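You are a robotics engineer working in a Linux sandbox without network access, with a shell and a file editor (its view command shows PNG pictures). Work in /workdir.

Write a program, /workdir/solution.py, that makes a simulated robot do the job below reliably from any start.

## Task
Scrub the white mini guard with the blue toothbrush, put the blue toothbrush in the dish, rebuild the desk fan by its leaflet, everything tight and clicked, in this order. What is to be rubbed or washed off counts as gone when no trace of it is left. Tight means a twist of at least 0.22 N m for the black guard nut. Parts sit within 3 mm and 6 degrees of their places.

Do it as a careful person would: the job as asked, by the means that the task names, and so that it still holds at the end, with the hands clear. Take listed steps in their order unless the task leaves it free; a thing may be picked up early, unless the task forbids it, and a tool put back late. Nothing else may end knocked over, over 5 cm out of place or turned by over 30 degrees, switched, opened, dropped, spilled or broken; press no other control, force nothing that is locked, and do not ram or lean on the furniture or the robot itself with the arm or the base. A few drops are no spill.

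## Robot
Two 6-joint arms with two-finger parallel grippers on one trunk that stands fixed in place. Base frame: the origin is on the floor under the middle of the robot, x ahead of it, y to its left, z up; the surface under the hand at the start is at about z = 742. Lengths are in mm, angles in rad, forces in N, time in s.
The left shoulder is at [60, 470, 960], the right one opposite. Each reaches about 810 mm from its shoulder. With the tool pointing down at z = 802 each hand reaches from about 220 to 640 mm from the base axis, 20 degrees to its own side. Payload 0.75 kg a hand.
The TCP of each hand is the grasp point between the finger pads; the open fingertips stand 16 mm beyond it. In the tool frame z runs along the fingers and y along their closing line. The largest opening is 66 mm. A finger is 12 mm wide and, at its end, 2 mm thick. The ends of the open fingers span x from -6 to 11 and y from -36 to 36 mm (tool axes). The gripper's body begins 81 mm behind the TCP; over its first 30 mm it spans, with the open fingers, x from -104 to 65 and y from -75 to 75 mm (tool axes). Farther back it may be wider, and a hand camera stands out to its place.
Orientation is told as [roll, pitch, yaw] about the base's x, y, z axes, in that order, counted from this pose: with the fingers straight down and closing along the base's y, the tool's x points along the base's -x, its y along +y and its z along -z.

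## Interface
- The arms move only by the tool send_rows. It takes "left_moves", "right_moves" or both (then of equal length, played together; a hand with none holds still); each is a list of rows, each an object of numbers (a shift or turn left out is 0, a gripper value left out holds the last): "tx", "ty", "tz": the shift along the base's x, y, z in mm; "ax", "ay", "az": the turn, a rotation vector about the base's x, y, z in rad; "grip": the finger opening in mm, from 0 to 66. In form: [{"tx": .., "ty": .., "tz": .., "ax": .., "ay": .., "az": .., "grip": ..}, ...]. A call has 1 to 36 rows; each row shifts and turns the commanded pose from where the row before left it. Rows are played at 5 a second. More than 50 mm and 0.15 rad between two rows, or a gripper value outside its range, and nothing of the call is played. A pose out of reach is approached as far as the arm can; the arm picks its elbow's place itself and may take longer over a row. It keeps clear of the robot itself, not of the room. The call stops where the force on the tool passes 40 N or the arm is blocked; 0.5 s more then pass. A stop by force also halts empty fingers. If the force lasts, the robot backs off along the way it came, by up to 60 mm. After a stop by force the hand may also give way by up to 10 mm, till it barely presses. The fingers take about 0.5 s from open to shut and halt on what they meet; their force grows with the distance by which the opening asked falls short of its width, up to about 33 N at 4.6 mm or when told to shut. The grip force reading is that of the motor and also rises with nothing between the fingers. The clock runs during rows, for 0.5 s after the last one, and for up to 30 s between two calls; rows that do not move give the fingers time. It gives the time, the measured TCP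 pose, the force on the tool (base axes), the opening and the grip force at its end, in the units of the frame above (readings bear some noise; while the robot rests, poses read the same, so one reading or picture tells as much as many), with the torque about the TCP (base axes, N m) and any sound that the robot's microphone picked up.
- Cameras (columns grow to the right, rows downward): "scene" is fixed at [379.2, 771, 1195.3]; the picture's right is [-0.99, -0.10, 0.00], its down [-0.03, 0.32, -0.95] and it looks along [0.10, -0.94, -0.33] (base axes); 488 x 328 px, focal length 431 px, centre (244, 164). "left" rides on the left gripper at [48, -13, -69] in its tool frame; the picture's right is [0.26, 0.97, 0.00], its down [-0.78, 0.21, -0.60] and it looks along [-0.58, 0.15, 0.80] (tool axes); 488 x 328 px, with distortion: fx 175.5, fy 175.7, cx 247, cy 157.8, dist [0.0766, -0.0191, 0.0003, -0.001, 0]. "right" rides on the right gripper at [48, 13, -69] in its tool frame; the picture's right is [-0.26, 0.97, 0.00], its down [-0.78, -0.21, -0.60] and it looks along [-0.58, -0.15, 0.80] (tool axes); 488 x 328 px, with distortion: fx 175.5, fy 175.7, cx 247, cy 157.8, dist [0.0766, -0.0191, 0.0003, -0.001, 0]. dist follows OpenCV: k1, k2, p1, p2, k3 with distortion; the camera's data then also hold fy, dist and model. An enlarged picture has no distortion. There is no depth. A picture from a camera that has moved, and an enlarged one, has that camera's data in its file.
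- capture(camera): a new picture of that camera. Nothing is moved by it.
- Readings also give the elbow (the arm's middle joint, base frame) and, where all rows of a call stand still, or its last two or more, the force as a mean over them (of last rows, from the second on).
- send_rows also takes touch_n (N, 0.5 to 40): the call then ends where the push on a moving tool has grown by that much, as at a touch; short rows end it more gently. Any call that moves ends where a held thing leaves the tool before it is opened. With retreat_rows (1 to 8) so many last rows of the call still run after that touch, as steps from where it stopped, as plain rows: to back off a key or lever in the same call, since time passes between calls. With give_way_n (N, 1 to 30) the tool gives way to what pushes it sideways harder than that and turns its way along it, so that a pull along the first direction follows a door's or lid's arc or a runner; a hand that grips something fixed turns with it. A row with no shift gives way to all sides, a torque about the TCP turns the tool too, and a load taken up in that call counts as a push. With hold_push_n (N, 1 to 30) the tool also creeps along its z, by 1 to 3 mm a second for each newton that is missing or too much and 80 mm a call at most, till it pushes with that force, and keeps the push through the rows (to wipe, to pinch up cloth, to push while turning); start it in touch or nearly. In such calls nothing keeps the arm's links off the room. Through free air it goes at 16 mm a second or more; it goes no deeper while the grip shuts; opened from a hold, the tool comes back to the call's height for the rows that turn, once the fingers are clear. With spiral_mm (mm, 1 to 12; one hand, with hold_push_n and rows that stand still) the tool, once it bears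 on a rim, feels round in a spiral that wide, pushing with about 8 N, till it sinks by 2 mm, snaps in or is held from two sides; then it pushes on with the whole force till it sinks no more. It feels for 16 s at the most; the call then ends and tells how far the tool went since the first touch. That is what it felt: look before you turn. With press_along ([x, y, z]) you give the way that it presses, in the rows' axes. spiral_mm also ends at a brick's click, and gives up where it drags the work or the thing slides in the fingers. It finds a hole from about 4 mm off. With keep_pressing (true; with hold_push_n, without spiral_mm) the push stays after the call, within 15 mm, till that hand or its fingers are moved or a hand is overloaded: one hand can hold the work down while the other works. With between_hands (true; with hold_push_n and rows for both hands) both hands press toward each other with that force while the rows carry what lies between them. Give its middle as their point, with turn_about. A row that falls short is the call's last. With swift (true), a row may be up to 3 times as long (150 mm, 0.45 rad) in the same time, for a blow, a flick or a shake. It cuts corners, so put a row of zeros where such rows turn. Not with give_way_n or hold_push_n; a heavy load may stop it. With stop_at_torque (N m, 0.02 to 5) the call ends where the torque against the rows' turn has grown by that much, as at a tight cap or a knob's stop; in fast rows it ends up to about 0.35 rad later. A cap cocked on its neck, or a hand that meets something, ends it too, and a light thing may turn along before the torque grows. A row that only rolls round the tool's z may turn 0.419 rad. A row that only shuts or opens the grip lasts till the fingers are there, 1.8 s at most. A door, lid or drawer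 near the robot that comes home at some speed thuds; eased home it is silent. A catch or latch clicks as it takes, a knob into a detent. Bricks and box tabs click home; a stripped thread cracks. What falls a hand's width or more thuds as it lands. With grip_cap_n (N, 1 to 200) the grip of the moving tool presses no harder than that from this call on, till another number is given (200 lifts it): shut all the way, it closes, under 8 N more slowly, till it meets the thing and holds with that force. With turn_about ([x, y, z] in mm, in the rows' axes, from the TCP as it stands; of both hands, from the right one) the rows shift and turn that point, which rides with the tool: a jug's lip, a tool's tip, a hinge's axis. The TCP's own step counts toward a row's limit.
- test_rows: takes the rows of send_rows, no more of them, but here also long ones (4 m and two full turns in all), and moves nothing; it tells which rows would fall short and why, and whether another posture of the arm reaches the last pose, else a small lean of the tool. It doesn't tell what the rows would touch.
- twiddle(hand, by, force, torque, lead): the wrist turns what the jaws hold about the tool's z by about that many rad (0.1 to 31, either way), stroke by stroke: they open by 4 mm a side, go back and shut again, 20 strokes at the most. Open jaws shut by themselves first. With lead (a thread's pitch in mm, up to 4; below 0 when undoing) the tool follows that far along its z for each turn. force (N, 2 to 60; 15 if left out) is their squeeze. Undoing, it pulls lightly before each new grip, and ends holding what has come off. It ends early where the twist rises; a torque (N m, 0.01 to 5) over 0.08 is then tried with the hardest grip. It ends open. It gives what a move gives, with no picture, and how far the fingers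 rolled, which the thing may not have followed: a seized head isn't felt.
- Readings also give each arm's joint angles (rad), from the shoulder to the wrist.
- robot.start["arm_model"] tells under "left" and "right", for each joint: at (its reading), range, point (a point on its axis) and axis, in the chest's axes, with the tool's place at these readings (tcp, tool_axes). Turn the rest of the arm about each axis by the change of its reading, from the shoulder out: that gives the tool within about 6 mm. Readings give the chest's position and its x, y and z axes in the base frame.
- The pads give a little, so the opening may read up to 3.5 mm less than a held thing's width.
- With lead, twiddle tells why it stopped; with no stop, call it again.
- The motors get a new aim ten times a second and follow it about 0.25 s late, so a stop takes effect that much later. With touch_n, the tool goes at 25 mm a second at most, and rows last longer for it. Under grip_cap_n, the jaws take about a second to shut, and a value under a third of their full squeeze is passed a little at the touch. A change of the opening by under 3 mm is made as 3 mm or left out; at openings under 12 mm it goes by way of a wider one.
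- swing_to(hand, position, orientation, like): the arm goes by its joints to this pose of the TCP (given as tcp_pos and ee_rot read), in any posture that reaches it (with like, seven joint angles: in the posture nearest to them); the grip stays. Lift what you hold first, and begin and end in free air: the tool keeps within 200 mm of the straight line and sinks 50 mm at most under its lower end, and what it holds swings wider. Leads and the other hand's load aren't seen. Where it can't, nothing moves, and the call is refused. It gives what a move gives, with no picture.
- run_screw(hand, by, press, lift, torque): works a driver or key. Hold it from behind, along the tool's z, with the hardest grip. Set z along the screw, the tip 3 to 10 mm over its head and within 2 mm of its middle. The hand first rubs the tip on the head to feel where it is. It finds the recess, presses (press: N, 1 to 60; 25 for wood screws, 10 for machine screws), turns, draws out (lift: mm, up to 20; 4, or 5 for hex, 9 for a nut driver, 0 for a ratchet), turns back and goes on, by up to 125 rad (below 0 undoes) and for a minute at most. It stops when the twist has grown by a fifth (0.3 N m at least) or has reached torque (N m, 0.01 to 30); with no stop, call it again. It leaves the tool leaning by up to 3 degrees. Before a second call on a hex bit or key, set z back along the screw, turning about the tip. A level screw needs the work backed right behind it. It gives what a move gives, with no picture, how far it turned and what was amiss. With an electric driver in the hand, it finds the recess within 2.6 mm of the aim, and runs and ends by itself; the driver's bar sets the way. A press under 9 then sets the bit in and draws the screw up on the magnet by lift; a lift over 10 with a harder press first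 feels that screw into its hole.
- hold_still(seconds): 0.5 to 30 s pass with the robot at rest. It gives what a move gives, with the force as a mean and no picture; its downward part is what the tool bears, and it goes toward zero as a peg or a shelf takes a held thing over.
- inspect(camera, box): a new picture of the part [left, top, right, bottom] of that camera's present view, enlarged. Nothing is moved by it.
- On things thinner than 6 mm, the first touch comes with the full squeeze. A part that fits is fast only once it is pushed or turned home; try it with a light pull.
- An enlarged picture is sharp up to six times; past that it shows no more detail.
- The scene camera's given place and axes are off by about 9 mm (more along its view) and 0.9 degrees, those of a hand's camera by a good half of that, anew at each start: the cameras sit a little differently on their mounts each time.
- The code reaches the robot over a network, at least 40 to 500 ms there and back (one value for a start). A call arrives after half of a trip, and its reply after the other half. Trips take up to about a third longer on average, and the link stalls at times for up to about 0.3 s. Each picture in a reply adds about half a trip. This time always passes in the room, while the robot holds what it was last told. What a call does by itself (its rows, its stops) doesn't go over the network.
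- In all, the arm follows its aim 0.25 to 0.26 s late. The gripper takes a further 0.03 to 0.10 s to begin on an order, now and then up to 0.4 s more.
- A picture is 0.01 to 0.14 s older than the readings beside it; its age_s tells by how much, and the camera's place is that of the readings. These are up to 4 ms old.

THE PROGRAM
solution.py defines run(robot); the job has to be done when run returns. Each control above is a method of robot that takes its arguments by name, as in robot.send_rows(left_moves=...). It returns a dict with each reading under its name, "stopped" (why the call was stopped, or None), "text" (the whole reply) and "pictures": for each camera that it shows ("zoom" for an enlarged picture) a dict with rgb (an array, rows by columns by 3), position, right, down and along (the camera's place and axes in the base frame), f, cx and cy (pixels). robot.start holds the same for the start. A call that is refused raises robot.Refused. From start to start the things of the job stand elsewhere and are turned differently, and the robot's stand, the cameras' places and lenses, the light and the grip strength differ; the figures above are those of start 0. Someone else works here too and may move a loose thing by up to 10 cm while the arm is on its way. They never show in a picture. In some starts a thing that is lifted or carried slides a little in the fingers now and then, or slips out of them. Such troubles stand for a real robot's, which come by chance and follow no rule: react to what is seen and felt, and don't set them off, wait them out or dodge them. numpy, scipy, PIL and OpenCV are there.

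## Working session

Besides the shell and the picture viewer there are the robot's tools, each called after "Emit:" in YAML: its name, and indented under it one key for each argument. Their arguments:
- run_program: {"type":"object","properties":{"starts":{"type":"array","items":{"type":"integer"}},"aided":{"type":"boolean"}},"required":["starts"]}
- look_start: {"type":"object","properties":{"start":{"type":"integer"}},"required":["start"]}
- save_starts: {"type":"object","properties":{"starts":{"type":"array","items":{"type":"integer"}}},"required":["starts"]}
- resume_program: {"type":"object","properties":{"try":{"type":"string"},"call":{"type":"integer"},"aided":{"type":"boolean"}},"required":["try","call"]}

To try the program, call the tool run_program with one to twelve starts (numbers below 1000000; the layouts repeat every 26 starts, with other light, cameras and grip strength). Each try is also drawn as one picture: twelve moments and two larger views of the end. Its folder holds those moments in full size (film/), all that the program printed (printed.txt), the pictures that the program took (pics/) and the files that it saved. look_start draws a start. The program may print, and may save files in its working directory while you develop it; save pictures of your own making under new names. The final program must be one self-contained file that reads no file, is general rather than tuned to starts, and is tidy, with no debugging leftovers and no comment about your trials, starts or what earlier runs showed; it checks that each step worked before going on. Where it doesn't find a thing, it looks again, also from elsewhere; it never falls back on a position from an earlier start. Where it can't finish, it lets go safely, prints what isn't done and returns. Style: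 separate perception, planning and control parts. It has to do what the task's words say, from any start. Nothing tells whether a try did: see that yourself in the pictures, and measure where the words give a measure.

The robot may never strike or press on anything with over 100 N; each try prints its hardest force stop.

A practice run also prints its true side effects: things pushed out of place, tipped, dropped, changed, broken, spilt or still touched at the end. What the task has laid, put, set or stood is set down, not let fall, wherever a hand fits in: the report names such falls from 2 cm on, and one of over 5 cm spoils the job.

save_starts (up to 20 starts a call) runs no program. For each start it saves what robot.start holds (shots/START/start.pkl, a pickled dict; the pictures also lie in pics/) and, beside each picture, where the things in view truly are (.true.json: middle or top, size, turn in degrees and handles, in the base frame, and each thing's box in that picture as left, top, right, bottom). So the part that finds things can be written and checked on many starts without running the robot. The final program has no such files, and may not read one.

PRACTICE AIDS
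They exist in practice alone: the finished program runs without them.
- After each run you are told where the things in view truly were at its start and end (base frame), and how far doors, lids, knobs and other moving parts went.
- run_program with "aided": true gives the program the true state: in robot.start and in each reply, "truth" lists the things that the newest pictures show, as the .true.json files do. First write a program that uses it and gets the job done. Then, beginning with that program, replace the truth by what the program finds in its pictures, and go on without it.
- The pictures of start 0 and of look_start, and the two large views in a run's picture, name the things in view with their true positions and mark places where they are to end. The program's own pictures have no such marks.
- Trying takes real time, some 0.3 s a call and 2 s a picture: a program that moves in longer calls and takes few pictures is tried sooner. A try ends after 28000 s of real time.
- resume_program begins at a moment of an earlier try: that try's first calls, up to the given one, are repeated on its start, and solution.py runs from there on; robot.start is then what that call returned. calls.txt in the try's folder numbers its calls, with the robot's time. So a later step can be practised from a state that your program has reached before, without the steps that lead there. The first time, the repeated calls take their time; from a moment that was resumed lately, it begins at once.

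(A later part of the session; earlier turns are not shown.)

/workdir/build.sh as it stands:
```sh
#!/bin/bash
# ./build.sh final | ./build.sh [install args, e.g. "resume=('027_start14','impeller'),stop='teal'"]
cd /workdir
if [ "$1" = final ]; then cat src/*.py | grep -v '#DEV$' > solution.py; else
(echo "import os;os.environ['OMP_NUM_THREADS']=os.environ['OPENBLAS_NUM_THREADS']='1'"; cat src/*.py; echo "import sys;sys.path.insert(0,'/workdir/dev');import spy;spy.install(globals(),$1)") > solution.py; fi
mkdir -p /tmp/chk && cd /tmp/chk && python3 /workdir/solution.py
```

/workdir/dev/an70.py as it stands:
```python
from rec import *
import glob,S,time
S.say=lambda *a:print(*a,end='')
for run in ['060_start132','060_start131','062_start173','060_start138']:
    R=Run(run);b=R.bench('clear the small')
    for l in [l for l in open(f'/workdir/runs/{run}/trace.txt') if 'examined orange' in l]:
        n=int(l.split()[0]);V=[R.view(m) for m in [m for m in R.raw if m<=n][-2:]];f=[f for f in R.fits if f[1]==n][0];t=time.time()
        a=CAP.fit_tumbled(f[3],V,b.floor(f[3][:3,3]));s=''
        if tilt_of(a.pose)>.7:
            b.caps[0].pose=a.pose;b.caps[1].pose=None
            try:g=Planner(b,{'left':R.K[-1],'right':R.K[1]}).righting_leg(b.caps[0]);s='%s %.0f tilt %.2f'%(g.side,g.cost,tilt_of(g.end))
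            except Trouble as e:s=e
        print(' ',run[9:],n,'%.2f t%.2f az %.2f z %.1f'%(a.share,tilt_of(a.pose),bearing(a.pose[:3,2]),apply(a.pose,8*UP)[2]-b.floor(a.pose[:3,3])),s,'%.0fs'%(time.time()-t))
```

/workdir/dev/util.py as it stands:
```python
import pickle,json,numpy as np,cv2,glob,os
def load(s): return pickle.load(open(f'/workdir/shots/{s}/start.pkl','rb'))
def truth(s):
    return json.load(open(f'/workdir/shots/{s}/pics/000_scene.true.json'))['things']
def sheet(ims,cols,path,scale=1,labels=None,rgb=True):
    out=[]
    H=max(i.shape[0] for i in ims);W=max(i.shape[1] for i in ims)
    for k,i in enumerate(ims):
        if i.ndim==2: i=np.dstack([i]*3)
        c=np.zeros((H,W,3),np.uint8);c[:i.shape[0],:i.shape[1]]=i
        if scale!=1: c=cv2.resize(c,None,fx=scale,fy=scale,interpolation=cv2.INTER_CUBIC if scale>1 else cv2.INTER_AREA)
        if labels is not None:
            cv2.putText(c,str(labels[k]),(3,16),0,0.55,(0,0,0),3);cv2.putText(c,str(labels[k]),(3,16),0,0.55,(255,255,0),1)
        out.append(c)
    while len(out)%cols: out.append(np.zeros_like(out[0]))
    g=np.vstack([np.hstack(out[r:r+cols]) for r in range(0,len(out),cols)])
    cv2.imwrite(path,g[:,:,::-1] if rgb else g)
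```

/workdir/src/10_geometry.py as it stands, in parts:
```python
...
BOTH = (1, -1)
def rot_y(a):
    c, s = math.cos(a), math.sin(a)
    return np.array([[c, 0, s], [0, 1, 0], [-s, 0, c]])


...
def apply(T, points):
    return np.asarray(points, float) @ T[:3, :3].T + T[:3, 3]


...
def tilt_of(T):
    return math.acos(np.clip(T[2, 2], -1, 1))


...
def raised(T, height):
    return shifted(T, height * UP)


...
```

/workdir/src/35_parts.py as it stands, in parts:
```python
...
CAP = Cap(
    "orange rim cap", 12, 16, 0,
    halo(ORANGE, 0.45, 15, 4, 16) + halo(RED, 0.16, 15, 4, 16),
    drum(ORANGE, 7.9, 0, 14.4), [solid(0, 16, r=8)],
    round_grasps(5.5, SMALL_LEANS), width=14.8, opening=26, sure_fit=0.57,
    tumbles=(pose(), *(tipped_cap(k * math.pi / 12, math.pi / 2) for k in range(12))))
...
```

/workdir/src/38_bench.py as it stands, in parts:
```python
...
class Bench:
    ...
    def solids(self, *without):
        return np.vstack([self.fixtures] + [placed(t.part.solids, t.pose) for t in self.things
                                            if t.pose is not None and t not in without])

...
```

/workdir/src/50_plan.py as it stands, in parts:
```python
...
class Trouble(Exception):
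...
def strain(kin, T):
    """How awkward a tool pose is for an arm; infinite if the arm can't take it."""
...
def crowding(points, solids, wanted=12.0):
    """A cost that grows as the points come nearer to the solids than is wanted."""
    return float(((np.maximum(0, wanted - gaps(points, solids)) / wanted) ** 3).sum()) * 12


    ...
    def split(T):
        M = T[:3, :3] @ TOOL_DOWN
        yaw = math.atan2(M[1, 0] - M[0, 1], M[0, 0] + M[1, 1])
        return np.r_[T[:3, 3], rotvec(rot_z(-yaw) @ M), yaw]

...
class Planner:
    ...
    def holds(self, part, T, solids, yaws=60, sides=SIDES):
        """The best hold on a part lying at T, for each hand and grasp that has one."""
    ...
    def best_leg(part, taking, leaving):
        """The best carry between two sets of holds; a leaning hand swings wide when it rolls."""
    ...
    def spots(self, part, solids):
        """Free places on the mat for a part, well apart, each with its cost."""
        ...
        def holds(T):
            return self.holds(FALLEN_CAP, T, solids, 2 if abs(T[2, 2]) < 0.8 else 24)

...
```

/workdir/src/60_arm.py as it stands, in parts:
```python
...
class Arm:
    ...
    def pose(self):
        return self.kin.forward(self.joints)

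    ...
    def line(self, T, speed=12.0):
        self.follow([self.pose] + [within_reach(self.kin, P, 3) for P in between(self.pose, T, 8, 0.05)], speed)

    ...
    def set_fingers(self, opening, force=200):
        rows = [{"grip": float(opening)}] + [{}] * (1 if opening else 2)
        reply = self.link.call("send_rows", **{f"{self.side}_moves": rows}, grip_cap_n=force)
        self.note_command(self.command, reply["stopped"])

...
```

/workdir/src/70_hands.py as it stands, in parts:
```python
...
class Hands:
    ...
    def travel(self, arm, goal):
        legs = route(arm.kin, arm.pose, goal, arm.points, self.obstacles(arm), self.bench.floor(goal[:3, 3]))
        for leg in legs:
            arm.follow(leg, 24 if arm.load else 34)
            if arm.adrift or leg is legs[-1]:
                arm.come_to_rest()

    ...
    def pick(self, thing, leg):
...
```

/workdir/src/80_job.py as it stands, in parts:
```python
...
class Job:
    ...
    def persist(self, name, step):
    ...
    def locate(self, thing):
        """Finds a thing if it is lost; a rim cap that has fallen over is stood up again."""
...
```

```bash
cd /workdir && cat src/60_arm.py; cat dev/dryall.sh dev/dry.py dev/sm.py dev/rec.py dev/ed.py
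```

```text
# ======================================================================
# Control: the arms
# ======================================================================

class Link:
    """The robot, its newest readings and the sounds that it has heard."""

    MAX_ROWS = 36

    def __init__(self, robot):
        self.robot = robot
        self.readings = robot.start
        self.sounds = []

    def call(self, name, **arguments):
        try:
            reply = getattr(self.robot, name)(**arguments)
        except self.robot.Refused as refusal:
            raise Trouble(f"the robot refused {name}: {refusal}") from refusal
        if "left_tcp_pos" in reply:
            self.readings = reply
        if reply.get("heard"):
            self.sounds.append(str(reply["heard"]))
        return reply

    def play(self, aims, rest=0, **options):
        """Sends each arm through its commanded poses; returns why that was stopped, or None."""
        rows = {arm: arm.rows(poses) for arm, poses in aims.items()}
        count = max(map(len, rows.values())) + rest
        for queue in rows.values():
            queue += [(queue[-1][0], {})] * (count - len(queue))
        for first in range(0, count, self.MAX_ROWS):
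            batch = {arm: queue[first:first + self.MAX_ROWS] for arm, queue in rows.items()}
            moves = {f"{arm.side}_moves": [row for _, row in queue] for arm, queue in batch.items()}
            stopped = self.call("send_rows", **moves, **options)["stopped"]
            for arm, queue in batch.items():
                arm.note_command(queue[-1][0], stopped)
            if stopped:
                return stopped
        return None


def eased(count):
    """Shares of a way, one for each row, that start and end gently."""
    u = (np.arange(count) + 1) / count
    return 0.4 * u + 0.6 * u * u * (3 - 2 * u)


class Arm:
    """Moves one hand in true poses, making up for its joints' sag and friction."""

    STIFFNESS = np.array([43.0, 265.0, 227.0, 78.0, 37.0, 10.4])
    STEADY_BOX = [70, 0, 418, 234]

    def __init__(self, link, side):
        self.link, self.side = link, side
        self.kin = Kinematics(side)
        self.lens = Lens(link.robot.start["pictures"][side])
        self.parking = pose(tool_rotation(0), [300, -450 * self.kin.sign, 1010])
        self.command = None
        self.adrift = True
        self.lead = np.zeros(6)
        self.load = None
        self.grasp = None

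    def reading(self, name):
        return self.link.readings[f"{self.side}_{name}"]

    @property
    def read_pose(self):
        return pose(Rotation.from_euler("xyz", self.reading("ee_rot")).as_matrix() @ TOOL_DOWN, self.reading("tcp_pos"))

    @property
    def joints(self):
        return self.kin.joints(self.read_pose) + self.kin.joint_error

    @property
    def pose(self):
        return self.kin.forward(self.joints)

    @property
    def opening(self):
        return self.reading("gripper_width")

    @property
    def has_lost_load(self):
        return self.load is not None and self.opening < 0.4 * self.load.part.width

    @property
    def points(self):
        """Points on the hand and on what it holds, in the tool frame."""
        points = hand_points(round(self.opening))
        return points if self.load is None else np.vstack([points, apply(inverse(self.grasp), outline(self.load.part.solids))])

    def sag_and_band(self, q):
        """Middle and half width of the range by which a joint's aim leads it without moving it."""
        tool, points, axes = self.kin.chain(q)
        masses = (0.8 * (points[1] + 0.7 * (points[2] - points[1])) + 0.75 * (points[2] + 0.62 * (points[3] - points[2]))
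                  + 0.85 * (points[3] + 75 * tool[:3, 2]) - 2.4 * points[1])
        torque = np.cross(masses, -9.81 * UP) @ axes[1] / 1000
        return np.array([0, -2.8 * torque, -6, 0, 0, 0]) / 1000, np.array([2, 2 * abs(torque) + 0.5, 8, 3, 4, 2]) / 1000

    def anchor(self):
        """Gives the arm an aim that is known to the program, where it stands."""
        q = self.kin.joints(self.read_pose)
        aim = self.kin.forward(q + self.sag_and_band(q)[0])
        self.link.call("swing_to", hand=self.side, position=aim[:3, 3].tolist(), like=list(self.reading("joint angles")),
                       orientation=Rotation.from_matrix(aim[:3, :3] @ TOOL_DOWN).as_euler("xyz").tolist())
        self.command, self.adrift = aim, False

    def note_command(self, aim, stopped):
        """After a stop the arm's aim is only roughly known, until it is anchored again."""
        self.command = self.read_pose if stopped else aim
        self.adrift = self.adrift or bool(stopped)

    def review_command(self):
        """Near its full reach the robot leaves part of a stretch undone; in free air the elbow shows how much."""
        q, aim, wrist = self.kin.joints(self.read_pose), self.kin.joints(self.command), self.kin.wrist(self.command)
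        sag, band = self.sag_and_band(q)
        aim[2] = q[2] + sag[2] + np.clip(aim[2] - q[2] - sag[2], -1.4 * band[2], 1.4 * band[2])
        if norm(wrist) > 560:
            self.command = shifted(self.command, wrist * (norm(self.kin.wrist(self.kin.forward(aim))) / norm(wrist) - 1))

    def aims(self, joint_path):
        """Commanded poses that take the arm through these true joint angles."""
        out, before = [], self.joints
        for q in joint_path:
            sag, band = self.sag_and_band(q)
            self.lead = np.clip(self.lead + (q - before) / 0.001, -1, 1)
            out.append(self.kin.forward(q - self.kin.joint_error + sag + 0.7 * band * self.lead))
            before = q
        return out

    def rows(self, aims):
        out, before = [], self.command
        for aim in aims:
            for T in between(before, aim, 48.0, 0.145):
                step = as_played(difference(T, before))
                before = nudged(before, step)
                out.append((before, as_row(step)))
        return out

    def send(self, aims, rest=0):
        if self.has_lost_load:
            raise Trouble(f"the {self.load.part.name} has slipped out of the fingers")
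        stopped = self.link.play({self: aims}, rest)
        if stopped:
            raise Trouble(f"the {self.side} hand was stopped: {stopped}")

    def follow(self, path, speed):
        """Goes along closely spaced poses, at `speed` mm a row."""
        joints = np.array([self.kin.joints(T) for T in path])
        if np.abs(np.diff(joints, axis=0)).max() > 1.2:
            raise Trouble(f"the {self.side} wrist would have to flip")
        steps = np.maximum(norm(np.diff([T[:3, 3] for T in path], axis=0)), 230 * np.abs(np.diff(joints, axis=0)).max(1))
        way = np.r_[0, np.cumsum(steps)]
        stations = way[-1] * eased(math.ceil(way[-1] / speed) + 1)
        self.send(self.aims(np.column_stack([np.interp(stations, way, q) for q in joints.T])))
        if not is_near(self.pose, path[-1], 45):
            self.adrift = True
            raise Trouble(f"the {self.side} hand has fallen short")

    def line(self, T, speed=12.0):
        self.follow([self.pose] + [within_reach(self.kin, P, 3) for P in between(self.pose, T, 8, 0.05)], speed)

    def settle(self, T, tolerance=0.5):
        """Eases the hand onto a pose nearby, against its joints' friction; the height matters least."""
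        scale = np.array([1, 1, 0.5, 60, 60, 60])
        for slack in tolerance * np.linspace(1, 2.8, 12):
            if not is_near(T, self.pose, 28):
                raise Trouble(f"the {self.side} hand has not got to its place")
            self.review_command()
            error = difference(T, self.pose)
            if norm((error * scale)[:3]) < slack and norm(error[3:]) < 0.024 * slack:
                return
            q = self.joints
            sag, band = self.sag_and_band(q)
            J = self.kin.jacobian(q) * scale[:, None]
            damping = np.diag([120, 60, 60, 10, 10, 10]) * (1.0 if norm((error * scale)[:3]) < 2.5 else 0.2)
            step = np.linalg.solve(J.T @ J + damping ** 2, J.T @ (error * scale))
            lead = self.kin.joints(self.command) + self.kin.joint_error - q - sag
            way = np.sign(step) * (np.abs(step) * norm(J.T) > 0.15)
            lead = np.where(way != 0, way * np.clip(way * lead + 0.08 * band, 0.55 * band, 2 * band) + step, 0.7 * lead)
            self.lead = np.clip(lead / band, -1, 1)
            self.send([self.kin.forward(q + sag + lead - self.kin.joint_error)])

    def reach(self, T, speed=8.0, tolerance=0.5):
        self.line(T, speed)
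        self.settle(within_reach(self.kin, T, 4.5), tolerance)

    def circle(self, T, radius):
        """Aims the hand once round a pose, on a level circle."""
        poses = [shifted(T, radius * way) for way in spokes(10)] + [T]
        self.send(self.aims([self.kin.joints(within_reach(self.kin, P, 3)) for P in poses]))

    def relax(self):
        """Takes the push off whatever the hand bears on."""
        self.lead[:] = 0
        self.send(self.aims([self.joints]))

    def yielding(self):
        """How far the joints' aims must lead for each newton with which the fingertips are to press down."""
        return self.kin.jacobian(self.joints, apply(self.pose, [0, 0, 14]))[2] / -1000 / self.STIFFNESS

    def press(self, limit, done):
        """Presses straight down where the hand touches, harder and harder until `done` or the limit in N."""
        start = self.pose
        self.line(raised(start, -4), 3)
        pushed, lowered = self.yielding(), self.kin.joints(raised(self.pose, -1)) - self.joints
        aim = self.kin.joints(self.command)
        for force in np.arange(3, 1.4 * limit, 3):
            felt = self.reading("ft_force")
            if done() or felt[2] > limit or norm(felt) > 35 or norm(difference(self.pose, start)[:3]) > 5:
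                break
            self.send([self.kin.forward(aim + force * (0.65 * pushed + 0.43 * lowered))])
        self.relax()

    def roll(self, angle, step, **options):
        """Turns the hand about its fingers' axis; returns why that was stopped, or None."""
        count = math.ceil(abs(angle) / step) or 1
        twist = as_played(np.r_[0, 0, 0, angle / count * self.command[:3, 2]])
        stopped = self.link.call("send_rows", **{f"{self.side}_moves": [as_row(twist)] * count}, **options)["stopped"]
        self.note_command(nudged(self.command, count * twist), stopped)
        return stopped

    def set_fingers(self, opening, force=200):
        rows = [{"grip": float(opening)}] + [{}] * (1 if opening else 2)
        reply = self.link.call("send_rows", **{f"{self.side}_moves": rows}, grip_cap_n=force)
        self.note_command(self.command, reply["stopped"])

    def pause(self):
        self.link.call("hold_still", seconds=0.5)

    def come_to_rest(self):
        try:
            self.anchor()
        except Trouble:
            self.pause()

    def picture(self):
        return View(self.link.call("capture", camera=self.side)["pictures"][self.side], self.kin, self.opening)

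    def enlarged(self, box):
        return View(self.link.call("inspect", camera=self.side, box=box)["pictures"]["zoom"], self.kin, self.opening)

    def close_up(self, point, radius):
        """An enlarged picture of what lies within the radius of a point."""
        ahead = apply(inverse(self.pose @ self.kin.mount), point)
        across = unit(np.cross([0, 1, 0], ahead))
        down = unit(np.cross(ahead, across))
        pixels = self.lens.project(ahead + radius * np.array([across, -across, down, -down]))
        low = np.clip(pixels.min(0), 0, self.lens.size - 60)
        high = np.clip(pixels.max(0), low + 55, self.lens.size)
        return self.enlarged([int(v) for v in (*low, *high)])


def as_played(twist):
    """A row's twist, rounded as the robot rounds it."""
    return np.r_[twist[:3].round(1), twist[3:].round(4)]


def as_row(twist):
    return dict(zip(("tx", "ty", "tz", "ax", "ay", "az"), twist.tolist()))


cd /workdir/dev; python3 dry.py $1 $(seq 0 12) > /tmp/a 2>&1 & python3 dry.py $1 $(seq 13 25) >/tmp/b 2>&1; wait; cat /tmp/a /tmp/b
"""offline dry run with an ideal mock robot: python3 dry.py [seed=N] layouts..."""
import S as M,sys,time
from plantest import *
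class Mock:
    class Refused(Exception): pass
    def __init__(s):
        s.T={h:pose(tool_rotation(0),[300,450*g,1010]) for h,g in zip(SIDES,BOTH)};s.w=dict(left=66,right=66);s.t=0;s.n=0;s.hit={};s.start=dict(s.read(),pictures=load(0)['pictures'])
    def read(s,**k):
        s.t+=.8;s.n+=1;r=dict(stopped=None,time=s.t)
        for h,T in s.T.items(): r.update({h+'_tcp_pos':T[:3,3],h+'_ee_rot':Rotation.from_matrix(T[:3,:3]@TOOL_DOWN).as_euler('xyz'),h+'_gripper_width':s.w[h],h+'_ft_force':np.zeros(3),h+'_moment':[0,0,.4],h+'_joint angles':[0]*7})
        return dict(r,**k)
    def hold_still(s,seconds): return s.read()
    def swing_to(s,**k): return s.read()
    def send_rows(s,stop_at_torque=None,**k):
        names=[];f=sys._getframe()
        while f: names.append(f.f_code.co_name);th=f.f_locals.get('thing') if f.f_code.co_name=='take' else locals().get('th');f=f.f_back
        for h in SIDES:
            a=s.job.hands.arms[h];b=s.job.bench;rows=k.get(h+'_moves',[]);s.t+=.2*len(rows)
            things=[('fix',b.fixtures)]+[(t.part.name.split()[0],placed(t.part.solids,t.pose)) for t in b.things if t is not a.load and not(t is b.brush and s.job.hands.holder(t))]
            for r in rows:
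                T0=s.T[h];s.T[h]=T=nudged(s.T[h],np.array([r.get(x,0) for x in('tx','ty','tz','ax','ay','az')],float))
                if 'grip' in r: s.w[h]=r['grip'] or (th.part.width if th else NUT.width if 'grip_nut' in names else 0)
                q=a.kin.joints(T)
                if norm(a.kin.wrist(T))>605.5 or (q<a.kin.LOW-[.05,.05,.03,.1,.12,.02]).any() or (q>a.kin.HIGH+[0,.005,0,.1,.06,.02]).any(): s.hit[h[0]+':limit:'+s.step+':'+'<'.join(names[5:8])]=tuple(q.round(1).tolist())
                if 'travel' in names:
                    j=a.kin.chain(q)[1];PP=np.vstack([apply(X,a.points) for X in between(T0,T,7,1)])
                    for n,so in things:
                        for tag,g in (('',gaps(PP,so).min()-(7 if a.load is b.teal and n=='white' else 0)+(9 if n=='fix' and a.load is b.brush else 0)),('arm',gaps(np.linspace(j[2],j[3],12),so).min()-35)):
                            if g<3: key=f'{h[0]}{tag}:{n}:{s.step}';s.hit[key]=min(s.hit.get(key,9),round(g))
        return s.read(stopped='torque' if stop_at_torque else None,heard='snap' if 'press' in names and not any(a.load for a in s.job.hands.arms.values()) else None)
M.Arm.sag_and_band=lambda s,q:(np.zeros(6),np.full(6,1e-6));M.Arm.picture=M.Arm.enlarged=lambda s,*a:None
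M.say=lambda *a:0;M.fit_edges=lambda E,T,*a:Fit(T,1.,1.)
rub0=M.Job.rub;per0=M.Job.persist;pick0=M.Hands.pick
def dry(s,seed):
    r=Mock();job=r.job=M.Job(r);b=layout(s);N=9;dust=np.ones(N);log=[];patch=lambda a:((np.asarray(a)+math.pi/2)%(2*math.pi)/(2*math.pi/N)).astype(int)
    if seed:
        rng=np.random.default_rng(seed*100+s);t=b.things[rng.integers(1,9)]
        for _ in range(300):
            T=b.standing(t.pose[:3,3]+rng.uniform(40,100)*heading(rng.uniform(0,7)),yaw_of(t.pose)+rng.uniform(-.5,.5))
            if gaps(apply(T,outline(t.part.solids)),b.solids(t)).min()>5: t.pose=T;log.append('[%s %s]'%(t.part.name.split()[0],T[:2,3].round()));break
    def bearings():
        for t,u in zip(job.bench.things,b.things): t.pose=u.pose
        job.bench.plane,job.bench.fixtures,job.bench.brush_rest=b.plane,b.fixtures,b.brush_rest
        for h,a in job.hands.arms.items(): a.command=r.T[h]
    job.hands.get_bearings=bearings;M.dustiness=lambda *a:dust[patch((np.arange(60)+.5)*math.pi/30)]
    def rub(j,ends,*a): dust[patch(bearing(apply(inverse(j.bench.white.pose)@(ends[0]+ends[1])/2,BRISTLE_TIP)))]=0;rub0(j,ends,*a)
    def per(j,name,step): r.step=name.split()[0]+name.split()[2][:3];return per0(j,name,step)
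    def pick(h,t,l): log.append('%s%s%s'%(t.part.name.replace('black','nut')[:2],l.side[0].upper(),'%.0f'%l.cost if l.cost>0 else ''));return pick0(h,t,l)
    M.Job.rub,M.Job.persist,M.Hands.pick=rub,per,pick;M.Job.TRIES=1;M.print=lambda x:x.startswith('Try') and log.append(x);t0=time.time();job.run()
    print(s,' '.join(log).replace('whL ','w'),r.hit or '','%.0fs/%.0f'%(r.t,time.time()-t0),flush=True)
    return job
seed=0
for a in sys.argv[1:]*(__name__=='__main__'):
    if '=' in a: seed=int(a[5:])
    else: dry(int(a),seed)
"""summary of runs: steps, troubles, stops"""
import sys,glob,re
for f in sorted(glob.glob(f'/workdir/runs/{sys.argv[1]}*/trace.txt')):
    L=open(f).read().split('\n');print('#',f.split('/')[-2],'L%d'%(int(f.split('start')[1].split('/')[0])%26),'rubs',sum('   rub' in l for l in L),'holds',sum('turn_in_place' in l for l in L),'steps',*[l.split()[0] for l in L if '=====' in l])
    for i,l in enumerate(L):
        if 'CRASH' in l: print('\n'.join(L[i:])[-700:])
        elif '!!' in l or '**' in l and 'None snap' not in l and 'torque grew' not in l:
            l=re.sub(r'Trying to (\w+)[^:]*:',r'\1:',l).replace('; the commanded pose is now the measured one','').replace('send_rows ','').replace('stopped in ','').replace(' (the readings are from after the stop)','').replace(' the ',' ').replace(' None','')
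            print('  ',l[:110])
"""load a dev run: R=Run('027_start14'); R.views {n:View}; R.fits; R.rows; R.show(ns)"""
from S import *
from util import *
from logs import draw,top,side,ortho,groups,tri
import spy,sys
PARTS={p.name:p for p in list(globals().values()) if isinstance(p,Part)}
class Run:
    def __init__(s,run):
        s.D=D=spy.records(run);s.K=K={1:Kinematics('right'),-1:Kinematics('left')}
        for d in D:
            if d[0]=='cal':
                for g,a,b in d[1]: K[g].joint_error,K[g].mount_error=a,b
        s.raw={d[1]:d for d in D if d[0]=='view'};s.fits=[d for d in D if d[0]=='fit'];s.rows={d[1]:d for d in D if d[0]=='rows'};s.cks=[d for d in D if d[0]=='ck']
    def view(s,n):
        d=s.raw[n];v=View(dict(d[2],rgb=cv2.imdecode(d[2]['rgb'],1)),s.K[d[3]],d[4]);v.n=n;return v
    def views(s,a=0,b=1e9): return [s.view(n) for n in s.raw if a<=n<=b]
    def tool(s,n,h):
        r=s.rows[n][3];k=s.K[1 if h=='right' else -1]
        return k.forward(k.joints(pose(Rotation.from_euler('xyz',r[h+'_ee_rot']).as_matrix()@TOOL_DOWN,r[h+'_tcp_pos']))+k.joint_error)
    def cmd(s,n,h):
        k=s.K[1 if h=='right' else -1];T=s.rows[n][4][h]
        for r in s.rows[n][2].get(h+'_moves',[]): T=nudged(T,np.array([r.get(x,0) for x in('tx','ty','tz','ax','ay','az')],float))
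        return k.forward(k.joints(T)+k.joint_error)
    def bench(s,word):
        st=[d for d in s.cks if word in d[3]][0][4];b=Bench();b.plane,b.fixtures=st['plane'],st['fixtures']
        for t,d in zip(b.things,st['things']): t.__dict__.update(d)
        return b
    def show(s,ns,cols=4,w=360,path='/workdir/v/a.png'):
        ims=[];L=[]
        for n in ns:
            F=[f for f in s.fits if f[1]==n and len(f[4])<6]
            f=max(F,key=lambda f:f[8]) if F else None
            for m in (f[4] if f else [n]):
                v=s.view(m);k=w/max(v.rgb.shape[1],v.rgb.shape[0]*1.25)
                ims.append(draw(v,PARTS[f[2]].edges,f[7],k) if f and f[2] in PARTS else cv2.resize(v.rgb,None,fx=k,fy=k,interpolation=cv2.INTER_AREA));L.append(f'{m}'+(' %.2f'%f[8] if f else ''))
        sheet(ims,min(cols,len(ims)),path,labels=L)
if __name__=='__main__':
    Run(sys.argv[1]).show([int(a) for a in sys.argv[2:]],w=int(os.environ.get('W',360)),cols=int(os.environ.get('C',4)))
import glob
def F(k): return glob.glob(f'/workdir/src/{k}*.py')[0] if str(k).isdigit() else '/workdir/'+k
def sub(f,a,b):
    f=F(f);s=open(f).read();assert s.count(a)==1,(f,a,s.count(a));open(f,'w').write(s.replace(a,b))
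def span(f,a,b,new):
    f=F(f);s=open(f).read();i=s.index(a);j=s.index(b,i) if b else len(s);open(f,'w').write(s[:i]+new+s[j:])
```

```bash
cd /workdir && ./build.sh "troubles=7" && cd dev && cat S.py | head -20 && python3 an70.py 2>&1 | tail -12 && W=420 C=4 python3 rec.py 060_start132 878 186
```

```text
import os
os.environ.setdefault('OMP_NUM_THREADS','1');os.environ.setdefault('OPENBLAS_NUM_THREADS','1')
import glob as _g
for _f in sorted(_g.glob('/workdir/src/*.py')): exec(compile(open(_f).read(),_f,'exec'),globals())
np.set_printoptions(precision=2,suppress=True,linewidth=200)
cv2.setNumThreads(1)
    end 0.78 -0.04    end 0.71 -0.04  132 118 1.00 t0.00 az 1.88 z 7.9  2s
    end 0.19 0.01    end -0.61 0.43  132 186 0.86 t1.57 az 1.59 z 7.1 no hand can get at the fallen rim cap 3s
    end 0.19 -0.16    end -0.44 -0.01  132 878 0.98 t1.57 az -1.10 z 7.4 right 1 tilt 1.57 3s
    end 0.88 -0.18    end 0.93 -0.13  131 122 1.00 t0.00 az 1.04 z 6.1  1s
    end 0.83 -0.03    end 0.83 -0.07  131 172 1.00 t0.00 az 2.74 z 7.8  1s
    end 0.89 -0.15    end 0.89 -0.06  173 1192 1.00 t0.00 az 2.51 z 8.5  1s
    end 0.83 -0.17    end 0.84 -0.04  173 1243 1.00 t0.00 az 0.43 z 8.6  1s
    end 0.89 -0.08    end 0.78 -0.06  138 119 0.92 t0.00 az -0.66 z 8.1  1s
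    end 0.89 -0.07    end 0.89 -0.12  138 172 1.00 t0.00 az -0.30 z 7.7  1s
    end 0.89 -0.07    end 0.78 -0.09  138 249 1.00 t0.00 az 2.51 z 7.6  1s
```

View /workdir/v/a.png

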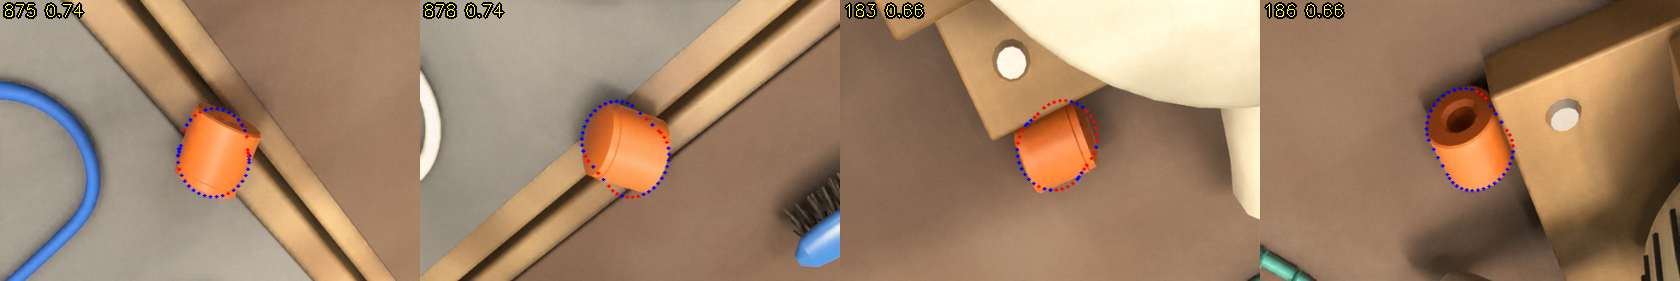

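```bash
cd /workdir && cat > dev/e4.py <<'EOF'
h=job.hands;b=job.bench
job.TRIES=3
job.persist('find',h.get_bearings)
rng=np.random.default_rng(int(os.getcwd().split('start')[-1]))
for k in range(4):
    cap=b.caps[k%2]
    if cap.lost or tilt_of(cap.pose)>.7: continue
    def drop():
        so=b.solids(cap);spot=job.planner.spots(CAP,so)[0][0]
        leg=job.planner.best_leg(CAP,job.planner.holds(CAP,cap.pose,so),job.planner.holds(CAP,spot,so))
        arm=h.pick(cap,leg)
        h.travel(arm,raised(leg.end@arm.grasp,60))
        T=raised(leg.end@arm.grasp,rng.uniform(25,50))
        for a in (1.0,.8,.6):
            U=min((T@pose(rot_y(s*a)) for s in BOTH),key=lambda U:strain(arm.kin,U)+crowding(apply(U,arm.points),so,25)+100*(apply(U,arm.points)[:,2].min()<755))
            if strain(arm.kin,U)+crowding(apply(U,arm.points),so,25)<15 and apply(U,arm.points)[:,2].min()>755: T=U;break
        arm.line(T);arm.set_fingers(40);cap.pose=leg.end;cap.lost=True;arm.load=None;say('DROPPED',leg.end[:3,3]);arm.line(raised(arm.pose,40))
    if not job.persist('drop',drop): break
    job.persist('locate',lambda:job.locate(cap))
    say('RESULT',cap.lost,cap.pose[:3,3],tilt_of(cap.pose))
job.persist('clear',job.clear_hands)
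EOF
./build.sh "exp='e4.py'"
```

```text
(no output)
```

Emit:
run_program:
  starts: [156,157,159,161]

```text
start 156: the program ran to its end; ended at 529 s after 388 calls; force stops 0; side effects: none; picture: runs/065_start156/film.png
truly, at the start (base frame, mm): blue toothbrush middle [476.0, -334.0, 759.0], turned -175.0 degrees; white mini guard middle [397.0, 80.0, 769.0], turned -89.0 degrees; dish top [325.0, -221.0, 746.0], turned -90.0 degrees; teal front guard middle [675.0, -211.0, 765.0], turned -180.0 degrees; black guard nut middle [682.0, 174.0, 749.0], turned -88.0 degrees; yellow impeller middle [648.0, 53.0, 762.0], turned 84.0 degrees; orange rim cap middle [534.0, -99.0, 750.0], turned -162.0 degrees; orange rim cap middle [442.0, -86.0, 750.0], turned -86.0 degrees; brass thumb nut middle [315.0, 250.0, 749.0], turned 90.0 degrees; dish middle [325.0, -221.0, 748.0], turned -90.0 degrees; yellow shaft cap middle [368.0, 251.0, 753.0], turned 90.0 degrees; brass thumb nut middle [315.0, 302.0, 749.0], turned 90.0 degrees; white thermal fuse middle [368.0, 306.0, 754.0], turned -90.0 degrees; front motor shield middle [450.0, 281.0, 756.0], turned -90.0 degrees; brass thumb nut middle [315.0, 354.0, 749.0], turned 90.0 degrees; black capacitor middle [377.0, 368.0, 757.0], turned -90.0 degrees
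truly, at the end (base frame, mm): blue toothbrush middle [476.0, -334.0, 759.0], turned -175.0 degrees; white mini guard middle [396.0, 80.0, 769.0], turned -88.0 degrees; dish top [325.0, -221.0, 746.0], turned -90.0 degrees; teal front guard middle [675.0, -211.0, 765.0], turned -180.0 degrees; black guard nut middle [682.0, 174.0, 749.0], turned -88.0 degrees; yellow impeller middle [648.0, 53.0, 762.0], turned 84.0 degrees; orange rim cap middle [517.0, -61.0, 750.0], turned -144.0 degrees; orange rim cap middle [551.0, 167.0, 750.0], turned 145.0 degrees; brass thumb nut middle [315.0, 406.0, 749.0], turned 90.0 degrees; blue bearing cover middle [380.0, 454.0, 754.0], turned 90.0 degrees; black capacitor middle [377.0, 368.0, 757.0], turned -90.0 degrees; brass thumb nut middle [315.0, 354.0, 749.0], turned 90.0 degrees; brass thumb nut middle [315.0, 302.0, 749.0], turned 90.0 degrees; white thermal fuse middle [368.0, 306.0, 754.0], turned -90.0 degrees; rear motor frame middle [490.0, 466.0, 796.0], turned -90.0 degrees; brush rest middle [447.0, -336.0, 752.0], turned -85.0 degrees

start 157: the program ran to its end; ended at 179 s after 124 calls; force stops 0; side effects: none; picture: runs/065_start157/film.png
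truly, at the start (base frame, mm): blue toothbrush middle [470.0, -243.0, 759.0], turned -178.0 degrees; white mini guard middle [409.0, 166.0, 769.0], turned -88.0 degrees; dish top [325.0, -121.0, 746.0], turned -90.0 degrees; teal front guard middle [675.0, -111.0, 765.0], turned -180.0 degrees; black guard nut middle [619.0, 303.0, 749.0], turned -3.0 degrees; yellow impeller middle [641.0, 184.0, 762.0], turned 90.0 degrees; orange rim cap middle [536.0, -181.0, 750.0], turned 6.0 degrees; orange rim cap middle [381.0, 25.0, 750.0], turned 11.0 degrees; brown plug middle [475.0, -479.0, 770.0], turned 90.0 degrees; yellow shaft cap middle [368.0, 351.0, 753.0], turned 90.0 degrees; brown plug middle [511.0, -479.0, 770.0], turned 90.0 degrees; brass thumb nut middle [315.0, 350.0, 749.0], turned 90.0 degrees; front motor shield middle [450.0, 381.0, 756.0], turned -90.0 degrees; white thermal fuse middle [368.0, 406.0, 754.0], turned -90.0 degrees; brass thumb nut middle [315.0, 402.0, 749.0], turned 90.0 degrees; rotor middle [565.0, 371.0, 820.0], turned 90.0 degrees
truly, at the end (base frame, mm): blue toothbrush middle [470.0, -243.0, 759.0], turned -178.0 degrees; white mini guard middle [409.0, 166.0, 769.0], turned -88.0 degrees; dish top [325.0, -121.0, 746.0], turned -90.0 degrees; teal front guard middle [675.0, -111.0, 765.0], turned -180.0 degrees; black guard nut middle [619.0, 303.0, 749.0], turned -3.0 degrees; yellow impeller middle [641.0, 184.0, 762.0], turned 90.0 degrees; orange rim cap middle [549.0, 44.0, 750.0], turned 41.0 degrees; dish middle [325.0, -121.0, 748.0], turned -90.0 degrees; brown plug middle [475.0, -479.0, 770.0], turned 90.0 degrees; brush rest middle [441.0, -243.0, 752.0], turned -88.0 degrees; brown plug middle [511.0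, -479.0, 770.0], turned 90.0 degrees; rotor middle [565.0, 371.0, 820.0], turned 90.0 degrees; brown lead middle [493.0, -386.0, 751.0]; drilled block middle [565.0, 371.0, 764.0], turned 90.0 degrees; blue plug middle [547.0, -479.0, 770.0], turned 90.0 degrees; front motor shield middle [450.0, 381.0, 756.0], turned -90.0 degrees
CRASH

start 159: the program ran to its end; ended at 80 s after 76 calls; force stops 0; side effects: none; picture: runs/065_start159/film.png
truly, at the start (base frame, mm): blue toothbrush middle [512.0, -199.0, 759.0], turned -180.0 degrees; white mini guard middle [416.0, 224.0, 769.0], turned -7.0 degrees; dish top [325.0, -71.0, 746.0], turned -90.0 degrees; teal front guard middle [675.0, -61.0, 765.0], turned -180.0 degrees; black guard nut middle [604.0, 319.0, 749.0], turned 92.0 degrees; yellow impeller middle [687.0, 193.0, 762.0], turned 110.0 degrees; orange rim cap middle [490.0, 57.0, 750.0], turned 98.0 degrees; orange rim cap middle [438.0, -129.0, 750.0], turned 83.0 degrees; dish middle [325.0, -71.0, 748.0], turned -90.0 degrees; yellow shaft cap middle [368.0, 401.0, 753.0], turned 90.0 degrees; rotor middle [565.0, 421.0, 820.0], turned 90.0 degrees; front motor shield middle [450.0, 431.0, 756.0], turned -90.0 degrees; brass thumb nut middle [315.0, 400.0, 749.0], turned 90.0 degrees; white thermal fuse middle [368.0, 456.0, 754.0], turned -90.0 degrees; brass thumb nut middle [315.0, 452.0, 749.0], turned 90.0 degrees; drilled block middle [565.0, 421.0, 764.0], turned 90.0 degrees
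truly, at the end (base frame, mm): blue toothbrush middle [512.0, -199.0, 759.0], turned -180.0 degrees; white mini guard middle [416.0, 224.0, 769.0], turned -7.0 degrees; dish top [325.0, -71.0, 746.0], turned -90.0 degrees; teal front guard middle [675.0, -61.0, 765.0], turned -180.0 degrees; black guard nut middle [604.0, 319.0, 749.0], turned 92.0 degrees; yellow impeller middle [687.0, 193.0, 762.0], turned 110.0 degrees; orange rim cap middle [490.0, 57.0, 750.0], turned 98.0 degrees; orange rim cap middle [438.0, -129.0, 750.0], turned 83.0 degrees; brass thumb nut middle [315.0, 452.0, 749.0], turned 90.0 degrees; brass thumb nut middle [315.0, 400.0, 749.0], turned 90.0 degrees; white thermal fuse middle [368.0, 456.0, 754.0], turned -90.0 degrees; yellow shaft cap middle [368.0, 401.0, 753.0], turned 90.0 degrees; front motor shield middle [450.0, 431.0, 756.0], turned -90.0 degrees; brown plug middle [475.0, -429.0, 770.0], turned 90.0 degrees; brown plug middle [511.0, -429.0, 770.0], turned 90.0 degrees; rotor middle [565.0, 421.0, 820.0], turned 90.0 degrees
CRASH

start 161: the program ran to its end; ended at 1024 s after 597 calls; force stops 0; side effects: none; picture: runs/065_start161/film.png
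truly, at the start (base frame, mm): blue toothbrush middle [487.0, -345.0, 759.0], turned -178.0 degrees; white mini guard middle [431.0, 85.0, 769.0], turned -101.0 degrees; dish top [325.0, -221.0, 746.0], turned -90.0 degrees; teal front guard middle [675.0, -211.0, 765.0], turned -180.0 degrees; black guard nut middle [527.0, -152.0, 749.0], turned -168.0 degrees; yellow impeller middle [681.0, 77.0, 762.0], turned 106.0 degrees; orange rim cap middle [433.0, -102.0, 750.0], turned 38.0 degrees; orange rim cap middle [497.0, -85.0, 750.0], turned 21.0 degrees; yellow shaft cap middle [368.0, 251.0, 753.0], turned 90.0 degrees; brass thumb nut middle [315.0, 250.0, 749.0], turned 90.0 degrees; brass thumb nut middle [315.0, 302.0, 749.0], turned 90.0 degrees; white thermal fuse middle [368.0, 306.0, 754.0], turned -90.0 degrees; front motor shield middle [450.0, 281.0, 756.0], turned -90.0 degrees; rotor middle [565.0, 271.0, 820.0], turned 90.0 degrees; dish middle [325.0, -221.0, 748.0], turned -90.0 degrees; brass thumb nut middle [315.0, 354.0, 749.0], turned 90.0 degrees
truly, at the end (base frame, mm): blue toothbrush middle [487.0, -345.0, 759.0], turned -178.0 degrees; white mini guard middle [431.0, 85.0, 769.0], turned -101.0 degrees; dish top [325.0, -221.0, 746.0], turned -90.0 degrees; teal front guard middle [675.0, -211.0, 765.0], turned -180.0 degrees; yellow impeller middle [681.0, 77.0, 762.0], turned 106.0 degrees; orange rim cap middle [564.0, -41.0, 750.0], turned 102.0 degrees; orange rim cap middle [312.0, -37.0, 750.0], turned -147.0 degrees; brass thumb nut middle [315.0, 406.0, 749.0], turned 90.0 degrees; brass thumb nut middle [315.0, 354.0, 749.0], turned 90.0 degrees; black capacitor middle [377.0, 368.0, 757.0], turned -90.0 degrees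; brass thumb nut middle [315.0, 302.0, 749.0], turned 90.0 degrees; white thermal fuse middle [368.0, 306.0, 754.0], turned -90.0 degrees; brown plug middle [475.0, -579.0, 770.0], turned 90.0 degrees; brush rest middle [458.0, -346.0, 752.0], turned -88.0 degrees; brown lead middle [493.0, -486.0, 751.0]; yellow shaft cap middle [368.0, 251.0, 753.0], turned 90.0 degrees
```

```bash
cd /workdir && for s in 156 157 159 161; do echo "## $s"; grep -E 'DROPPED|RESULT|examined|!!|\*\*|^[0-9]+ [0-9]+ pick|CRASH|Error|took|held|  end ' runs/065_start$s/trace.txt | cut -c1-150; done; tail -8 runs/065_start159/trace.txt
```

```text
## 156
76 69 pick orange rim cap right cost 1 lean 0.30 [536.6 -99.1 745.9] -> [553.1 -74.1 746. ]
90 114   took 14.8
96 122 DROPPED [553.1 -74.1 746. ]
124 163     end 0.78 -0.04
124 163     end 0.78 -0.07
124 163    examined orange rim cap 1.00 [554.8 -73.6 746.4] yaw -2.82 roll 0.00 tilt 0.00
124 163 RESULT False [554.8 -73.6 746.4] 0.0
124 163 pick orange rim cap left cost 2 lean 0.60 [444.7 -86.7 745.3] -> [553.1 165.9 746.5]
139 185   took 14.8
146 199 DROPPED [553.1 165.9 746.5]
175 232     end -0.18 -0.02
175 232     end -0.51 -0.14
175 232    examined orange rim cap 0.99 [532.4 166.1 753.8] yaw 3.13 roll 0.00 tilt 1.57
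175 232 pick orange rim cap left cost 6 lean 0.60 [532.4 166.1 753.8] -> [475.2 -81.8 753.5]
188 247   took 14.8
194 256   held orange 1.00 at [474.8 -78.5 779.1] d 0.4 2.0 0.9 /-27 -8 7
231 304     end 0.15 -0.09
231 304     end -0.36 0.20
231 304    examined orange rim cap 0.91 [474.  -85.1 753.4] yaw 1.78 roll 0.00 tilt 1.57
231 304 pick orange rim cap left cost 6 lean 0.70 [474.  -85.1 753.4] -> [425.1 -74.1 745.2]
247 329   took 14.8
253 340   held orange 1.00 at [423.2 -72.6 767.3] d -2.2 1.3 -1.1 /-3 -41 -1
291 395     end 0.89 -0.06
291 395     end 0.93 -0.08
291 395    examined orange rim cap 1.00 [425.4 -74.6 745.5] yaw 2.74 roll 0.00 tilt 0.00
291 395 RESULT False [425.4 -74.6 745.5] 0.0
291 395 pick orange rim cap right cost 1 lean 0.45 [554.8 -73.6 746.4] -> [521.1 -58.1 745.9]
303 410   took 14.8
309 417 DROPPED [521.1 -58.1 745.9]
337 452     end 0.83 -0.05
337 452     end 0.84 -0.05
337 452    examined orange rim cap 1.00 [519.5 -61.2 746.3] yaw -2.75 roll 0.00 tilt 0.00
337 452 RESULT False [519.5 -61.2 746.3] 0.0
337 452 pick orange rim cap left cost 1 lean 0.45 [425.4 -74.6 745.5] -> [553.1 165.9 746.5]
350 472   took 14.8
357 483 DROPPED [553.1 165.9 746.5]
386 523     end 0.93 -0.09
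386 523     end 0.89 -0.02
386 523    examined orange rim cap 1.00 [553.  167.2 745.7] yaw -2.47 roll 0.00 tilt 0.00
386 523 RESULT False [553.  167.2 745.7] 0.0
## 157
76 85 pick orange rim cap left cost 1 lean 0.45 [390.3  24.6 741.9] -> [559.6  44.1 740.9]
90 133   took 14.8
96 142 DROPPED [559.6  44.1 740.9]
124 178     end 0.78 -0.03
124 178     end 0.78 -0.03
124 178    examined orange rim cap 1.00 [558.6  43.7 740.6] yaw -0.81 roll 0.00 tilt 0.00
124 178 RESULT False [558.6  43.7 740.6] 0.0
124 178 CRASH Traceback (most recent call last):
    n=S['n'];r=g(*a,**k);S['used']=S['n']-n
    if before: before(*a,**k)
AttributeError: 'NoneType' object has no attribute 'tool'
## 159
76 80 CRASH Traceback (most recent call last):
    n=S['n'];r=g(*a,**k);S['used']=S['n']-n
    if before: before(*a,**k)
AttributeError: 'NoneType' object has no attribute 'tool'
## 161
76 100 pick orange rim cap right cost 2 lean 0.60 [ 435.8 -102.7  742.5] -> [584.8 -57.8 742.2]
91 151   took 14.8
98 165 DROPPED [584.8 -57.8 742.2]
126 211     end 0.77 -0.03
126 211     end 0.78 -0.07
126 211    examined orange rim cap 1.00 [585.9 -57.8 741.9] yaw -3.11 roll 0.00 tilt 0.00
126 211 RESULT False [585.9 -57.8 741.9] 0.0
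126 211 pick orange rim cap right cost 0 lean 0.15 [499.4 -85.2 742.3] -> [312.8 -41.8 742.8]
136 227   took 14.8
142 241 DROPPED [312.8 -41.8 742.8]
170 288     end -0.25 0.04
170 288     end -0.40 0.15
170 288    examined orange rim cap 1.00 [310.8 -39.5 749.9] yaw -1.96 roll 0.00 tilt 1.57
170 288 pick orange rim cap right cost 0 lean 0.20 [310.8 -39.5 749.9] -> [368.5 -59.8 750.7]
183 308   took 14.5
189 317   held orange 1.00 at [369.2 -58.9 775.7] d -0.1 0.4 -1.3 /1 -3 3
225 378     end 0.38 -0.05
225 378     end -0.22 -0.09
225 378    examined orange rim cap 0.98 [367.9 -61.1 749.9] yaw 2.87 roll 0.00 tilt 1.57
225 378 pick orange rim cap right cost 1 lean 0.90 [367.9 -61.1 749.9] -> [312.8 -41.8 742.8]
239 403   took 14.5
245 413   held orange 1.00 at [315.5 -41.5 767.2] d 0.8 -0.1 0.0 /-15 -19 -6
281 473     end 0.88 1.54
281 473     end 0.88 1.35
281 473    examined orange rim cap 1.00 [314.2 -40.4 757.8] yaw -2.26 roll 3.14 tilt 3.14
281 473 pick orange rim cap left cost 1 lean 0.67 [314.2 -40.4 757.8] -> [353.  -55.7 750.7]
296 501   took 14.8
302 513   held orange 0.96 at [351.1 -55.7 771.5] d -0.3 0.6 -1.1 /8 11 -3
340 581     end 0.39 -0.20
340 581     end -0.24 -0.07
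340 581    examined orange rim cap 1.00 [364.3 -59.5 749.4] yaw 2.83 roll 0.00 tilt 1.57
340 581 pick orange rim cap left cost 0 lean 0.40 [364.3 -59.5 749.4] -> [366.4 -63.4 750.7]
353 607   took 14.8
359 615   held orange 1.00 at [367.9 -60.8 773.9] d 0.5 0.5 0.8 /1 -1 4
395 680     end 0.30 -0.23
395 680     end -0.37 -0.11
395 680    examined orange rim cap 1.00 [350.1 -53.  749.8] yaw 2.39 roll 3.14 tilt 1.57
395 680 pick orange rim cap right cost 0 lean 0.40 [350.1 -53.  749.8] -> [368.5 -59.8 750.7]
407 699   took 14.8
413 711   held orange 0.86 at [368.4 -60.6 775.3] d -0.6 -0.4 1.2 /16 73 5
447 770     end 0.44 -0.03
447 770     end -0.15 0.02
447 770    examined orange rim cap 1.00 [372.4 -64.9 750.2] yaw -0.25 roll 3.14 tilt 1.57
447 770 pick orange rim cap right cost 1 lean 0.90 [372.4 -64.9 750.2] -> [312.8 -41.8 742.8]
460 795   took 14.8
466 804   held orange 1.00 at [313.7 -40.6 767.3] d -0.0 0.0 -0.6 /-23 -27 -9
474 816 !! Trying to locate: the rim cap does not come to stand upright.
504 868     end 0.88 -0.09
504 868     end 0.89 -0.13
504 868    examined orange rim cap 1.00 [313.6 -41.7 741.9] yaw -2.36 roll 0.00 tilt 0.00
504 868 RESULT False [313.6 -41.7 741.9] 0.0
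504 868 pick orange rim cap right cost 1 lean 0.60 [585.9 -57.8 741.9] -> [568.8 -41.8 742.2]
515 887   took 14.8
521 896 DROPPED [568.8 -41.8 742.2]
549 938     end 0.77 -0.05
549 938     end 0.78 -0.05
549 938    examined orange rim cap 1.00 [566.7 -41.  742.2] yaw 3.00 roll 0.00 tilt 0.00
549 938 RESULT False [566.7 -41.  742.2] 0.0
549 938 pick orange rim cap right cost 0 lean 0.00 [313.6 -41.7 741.9] -> [312.8 -41.8 742.8]
561 957   took 14.5
567 966 DROPPED [312.8 -41.8 742.8]
595 1016     end 0.88 -0.09
595 1016     end 0.89 -0.15
595 1016    examined orange rim cap 1.00 [314.2 -37.1 741.7] yaw -2.72 roll 0.00 tilt 0.00
595 1016 RESULT False [314.2 -37.1 741.7] 0.0
  File "/workdir/dev/spy.py", line 51, in w
    if before: before(*a,**k)
               ~~~~~~^^^^^^^^
  File "/workdir/dev/spy.py", line 61, in <lambda>
    wrap('Hands','pick',lambda s,t,l:say('pick',t.part.name,l.side,'cost %.0f lean %.2f'%(l.cost,math.acos(-(l.start@l.grasp.tool)[2,2])),l.start[:3,3],'->',l.end[:3,3]))
                                                                                                                     ^^^^^^^^^^^^
AttributeError: 'NoneType' object has no attribute 'tool'
```

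```bash
cd /workdir/dev && W=260 C=6 python3 rec.py 065_start161 170 225 340 395 447 281
```

```text
(no output)
```

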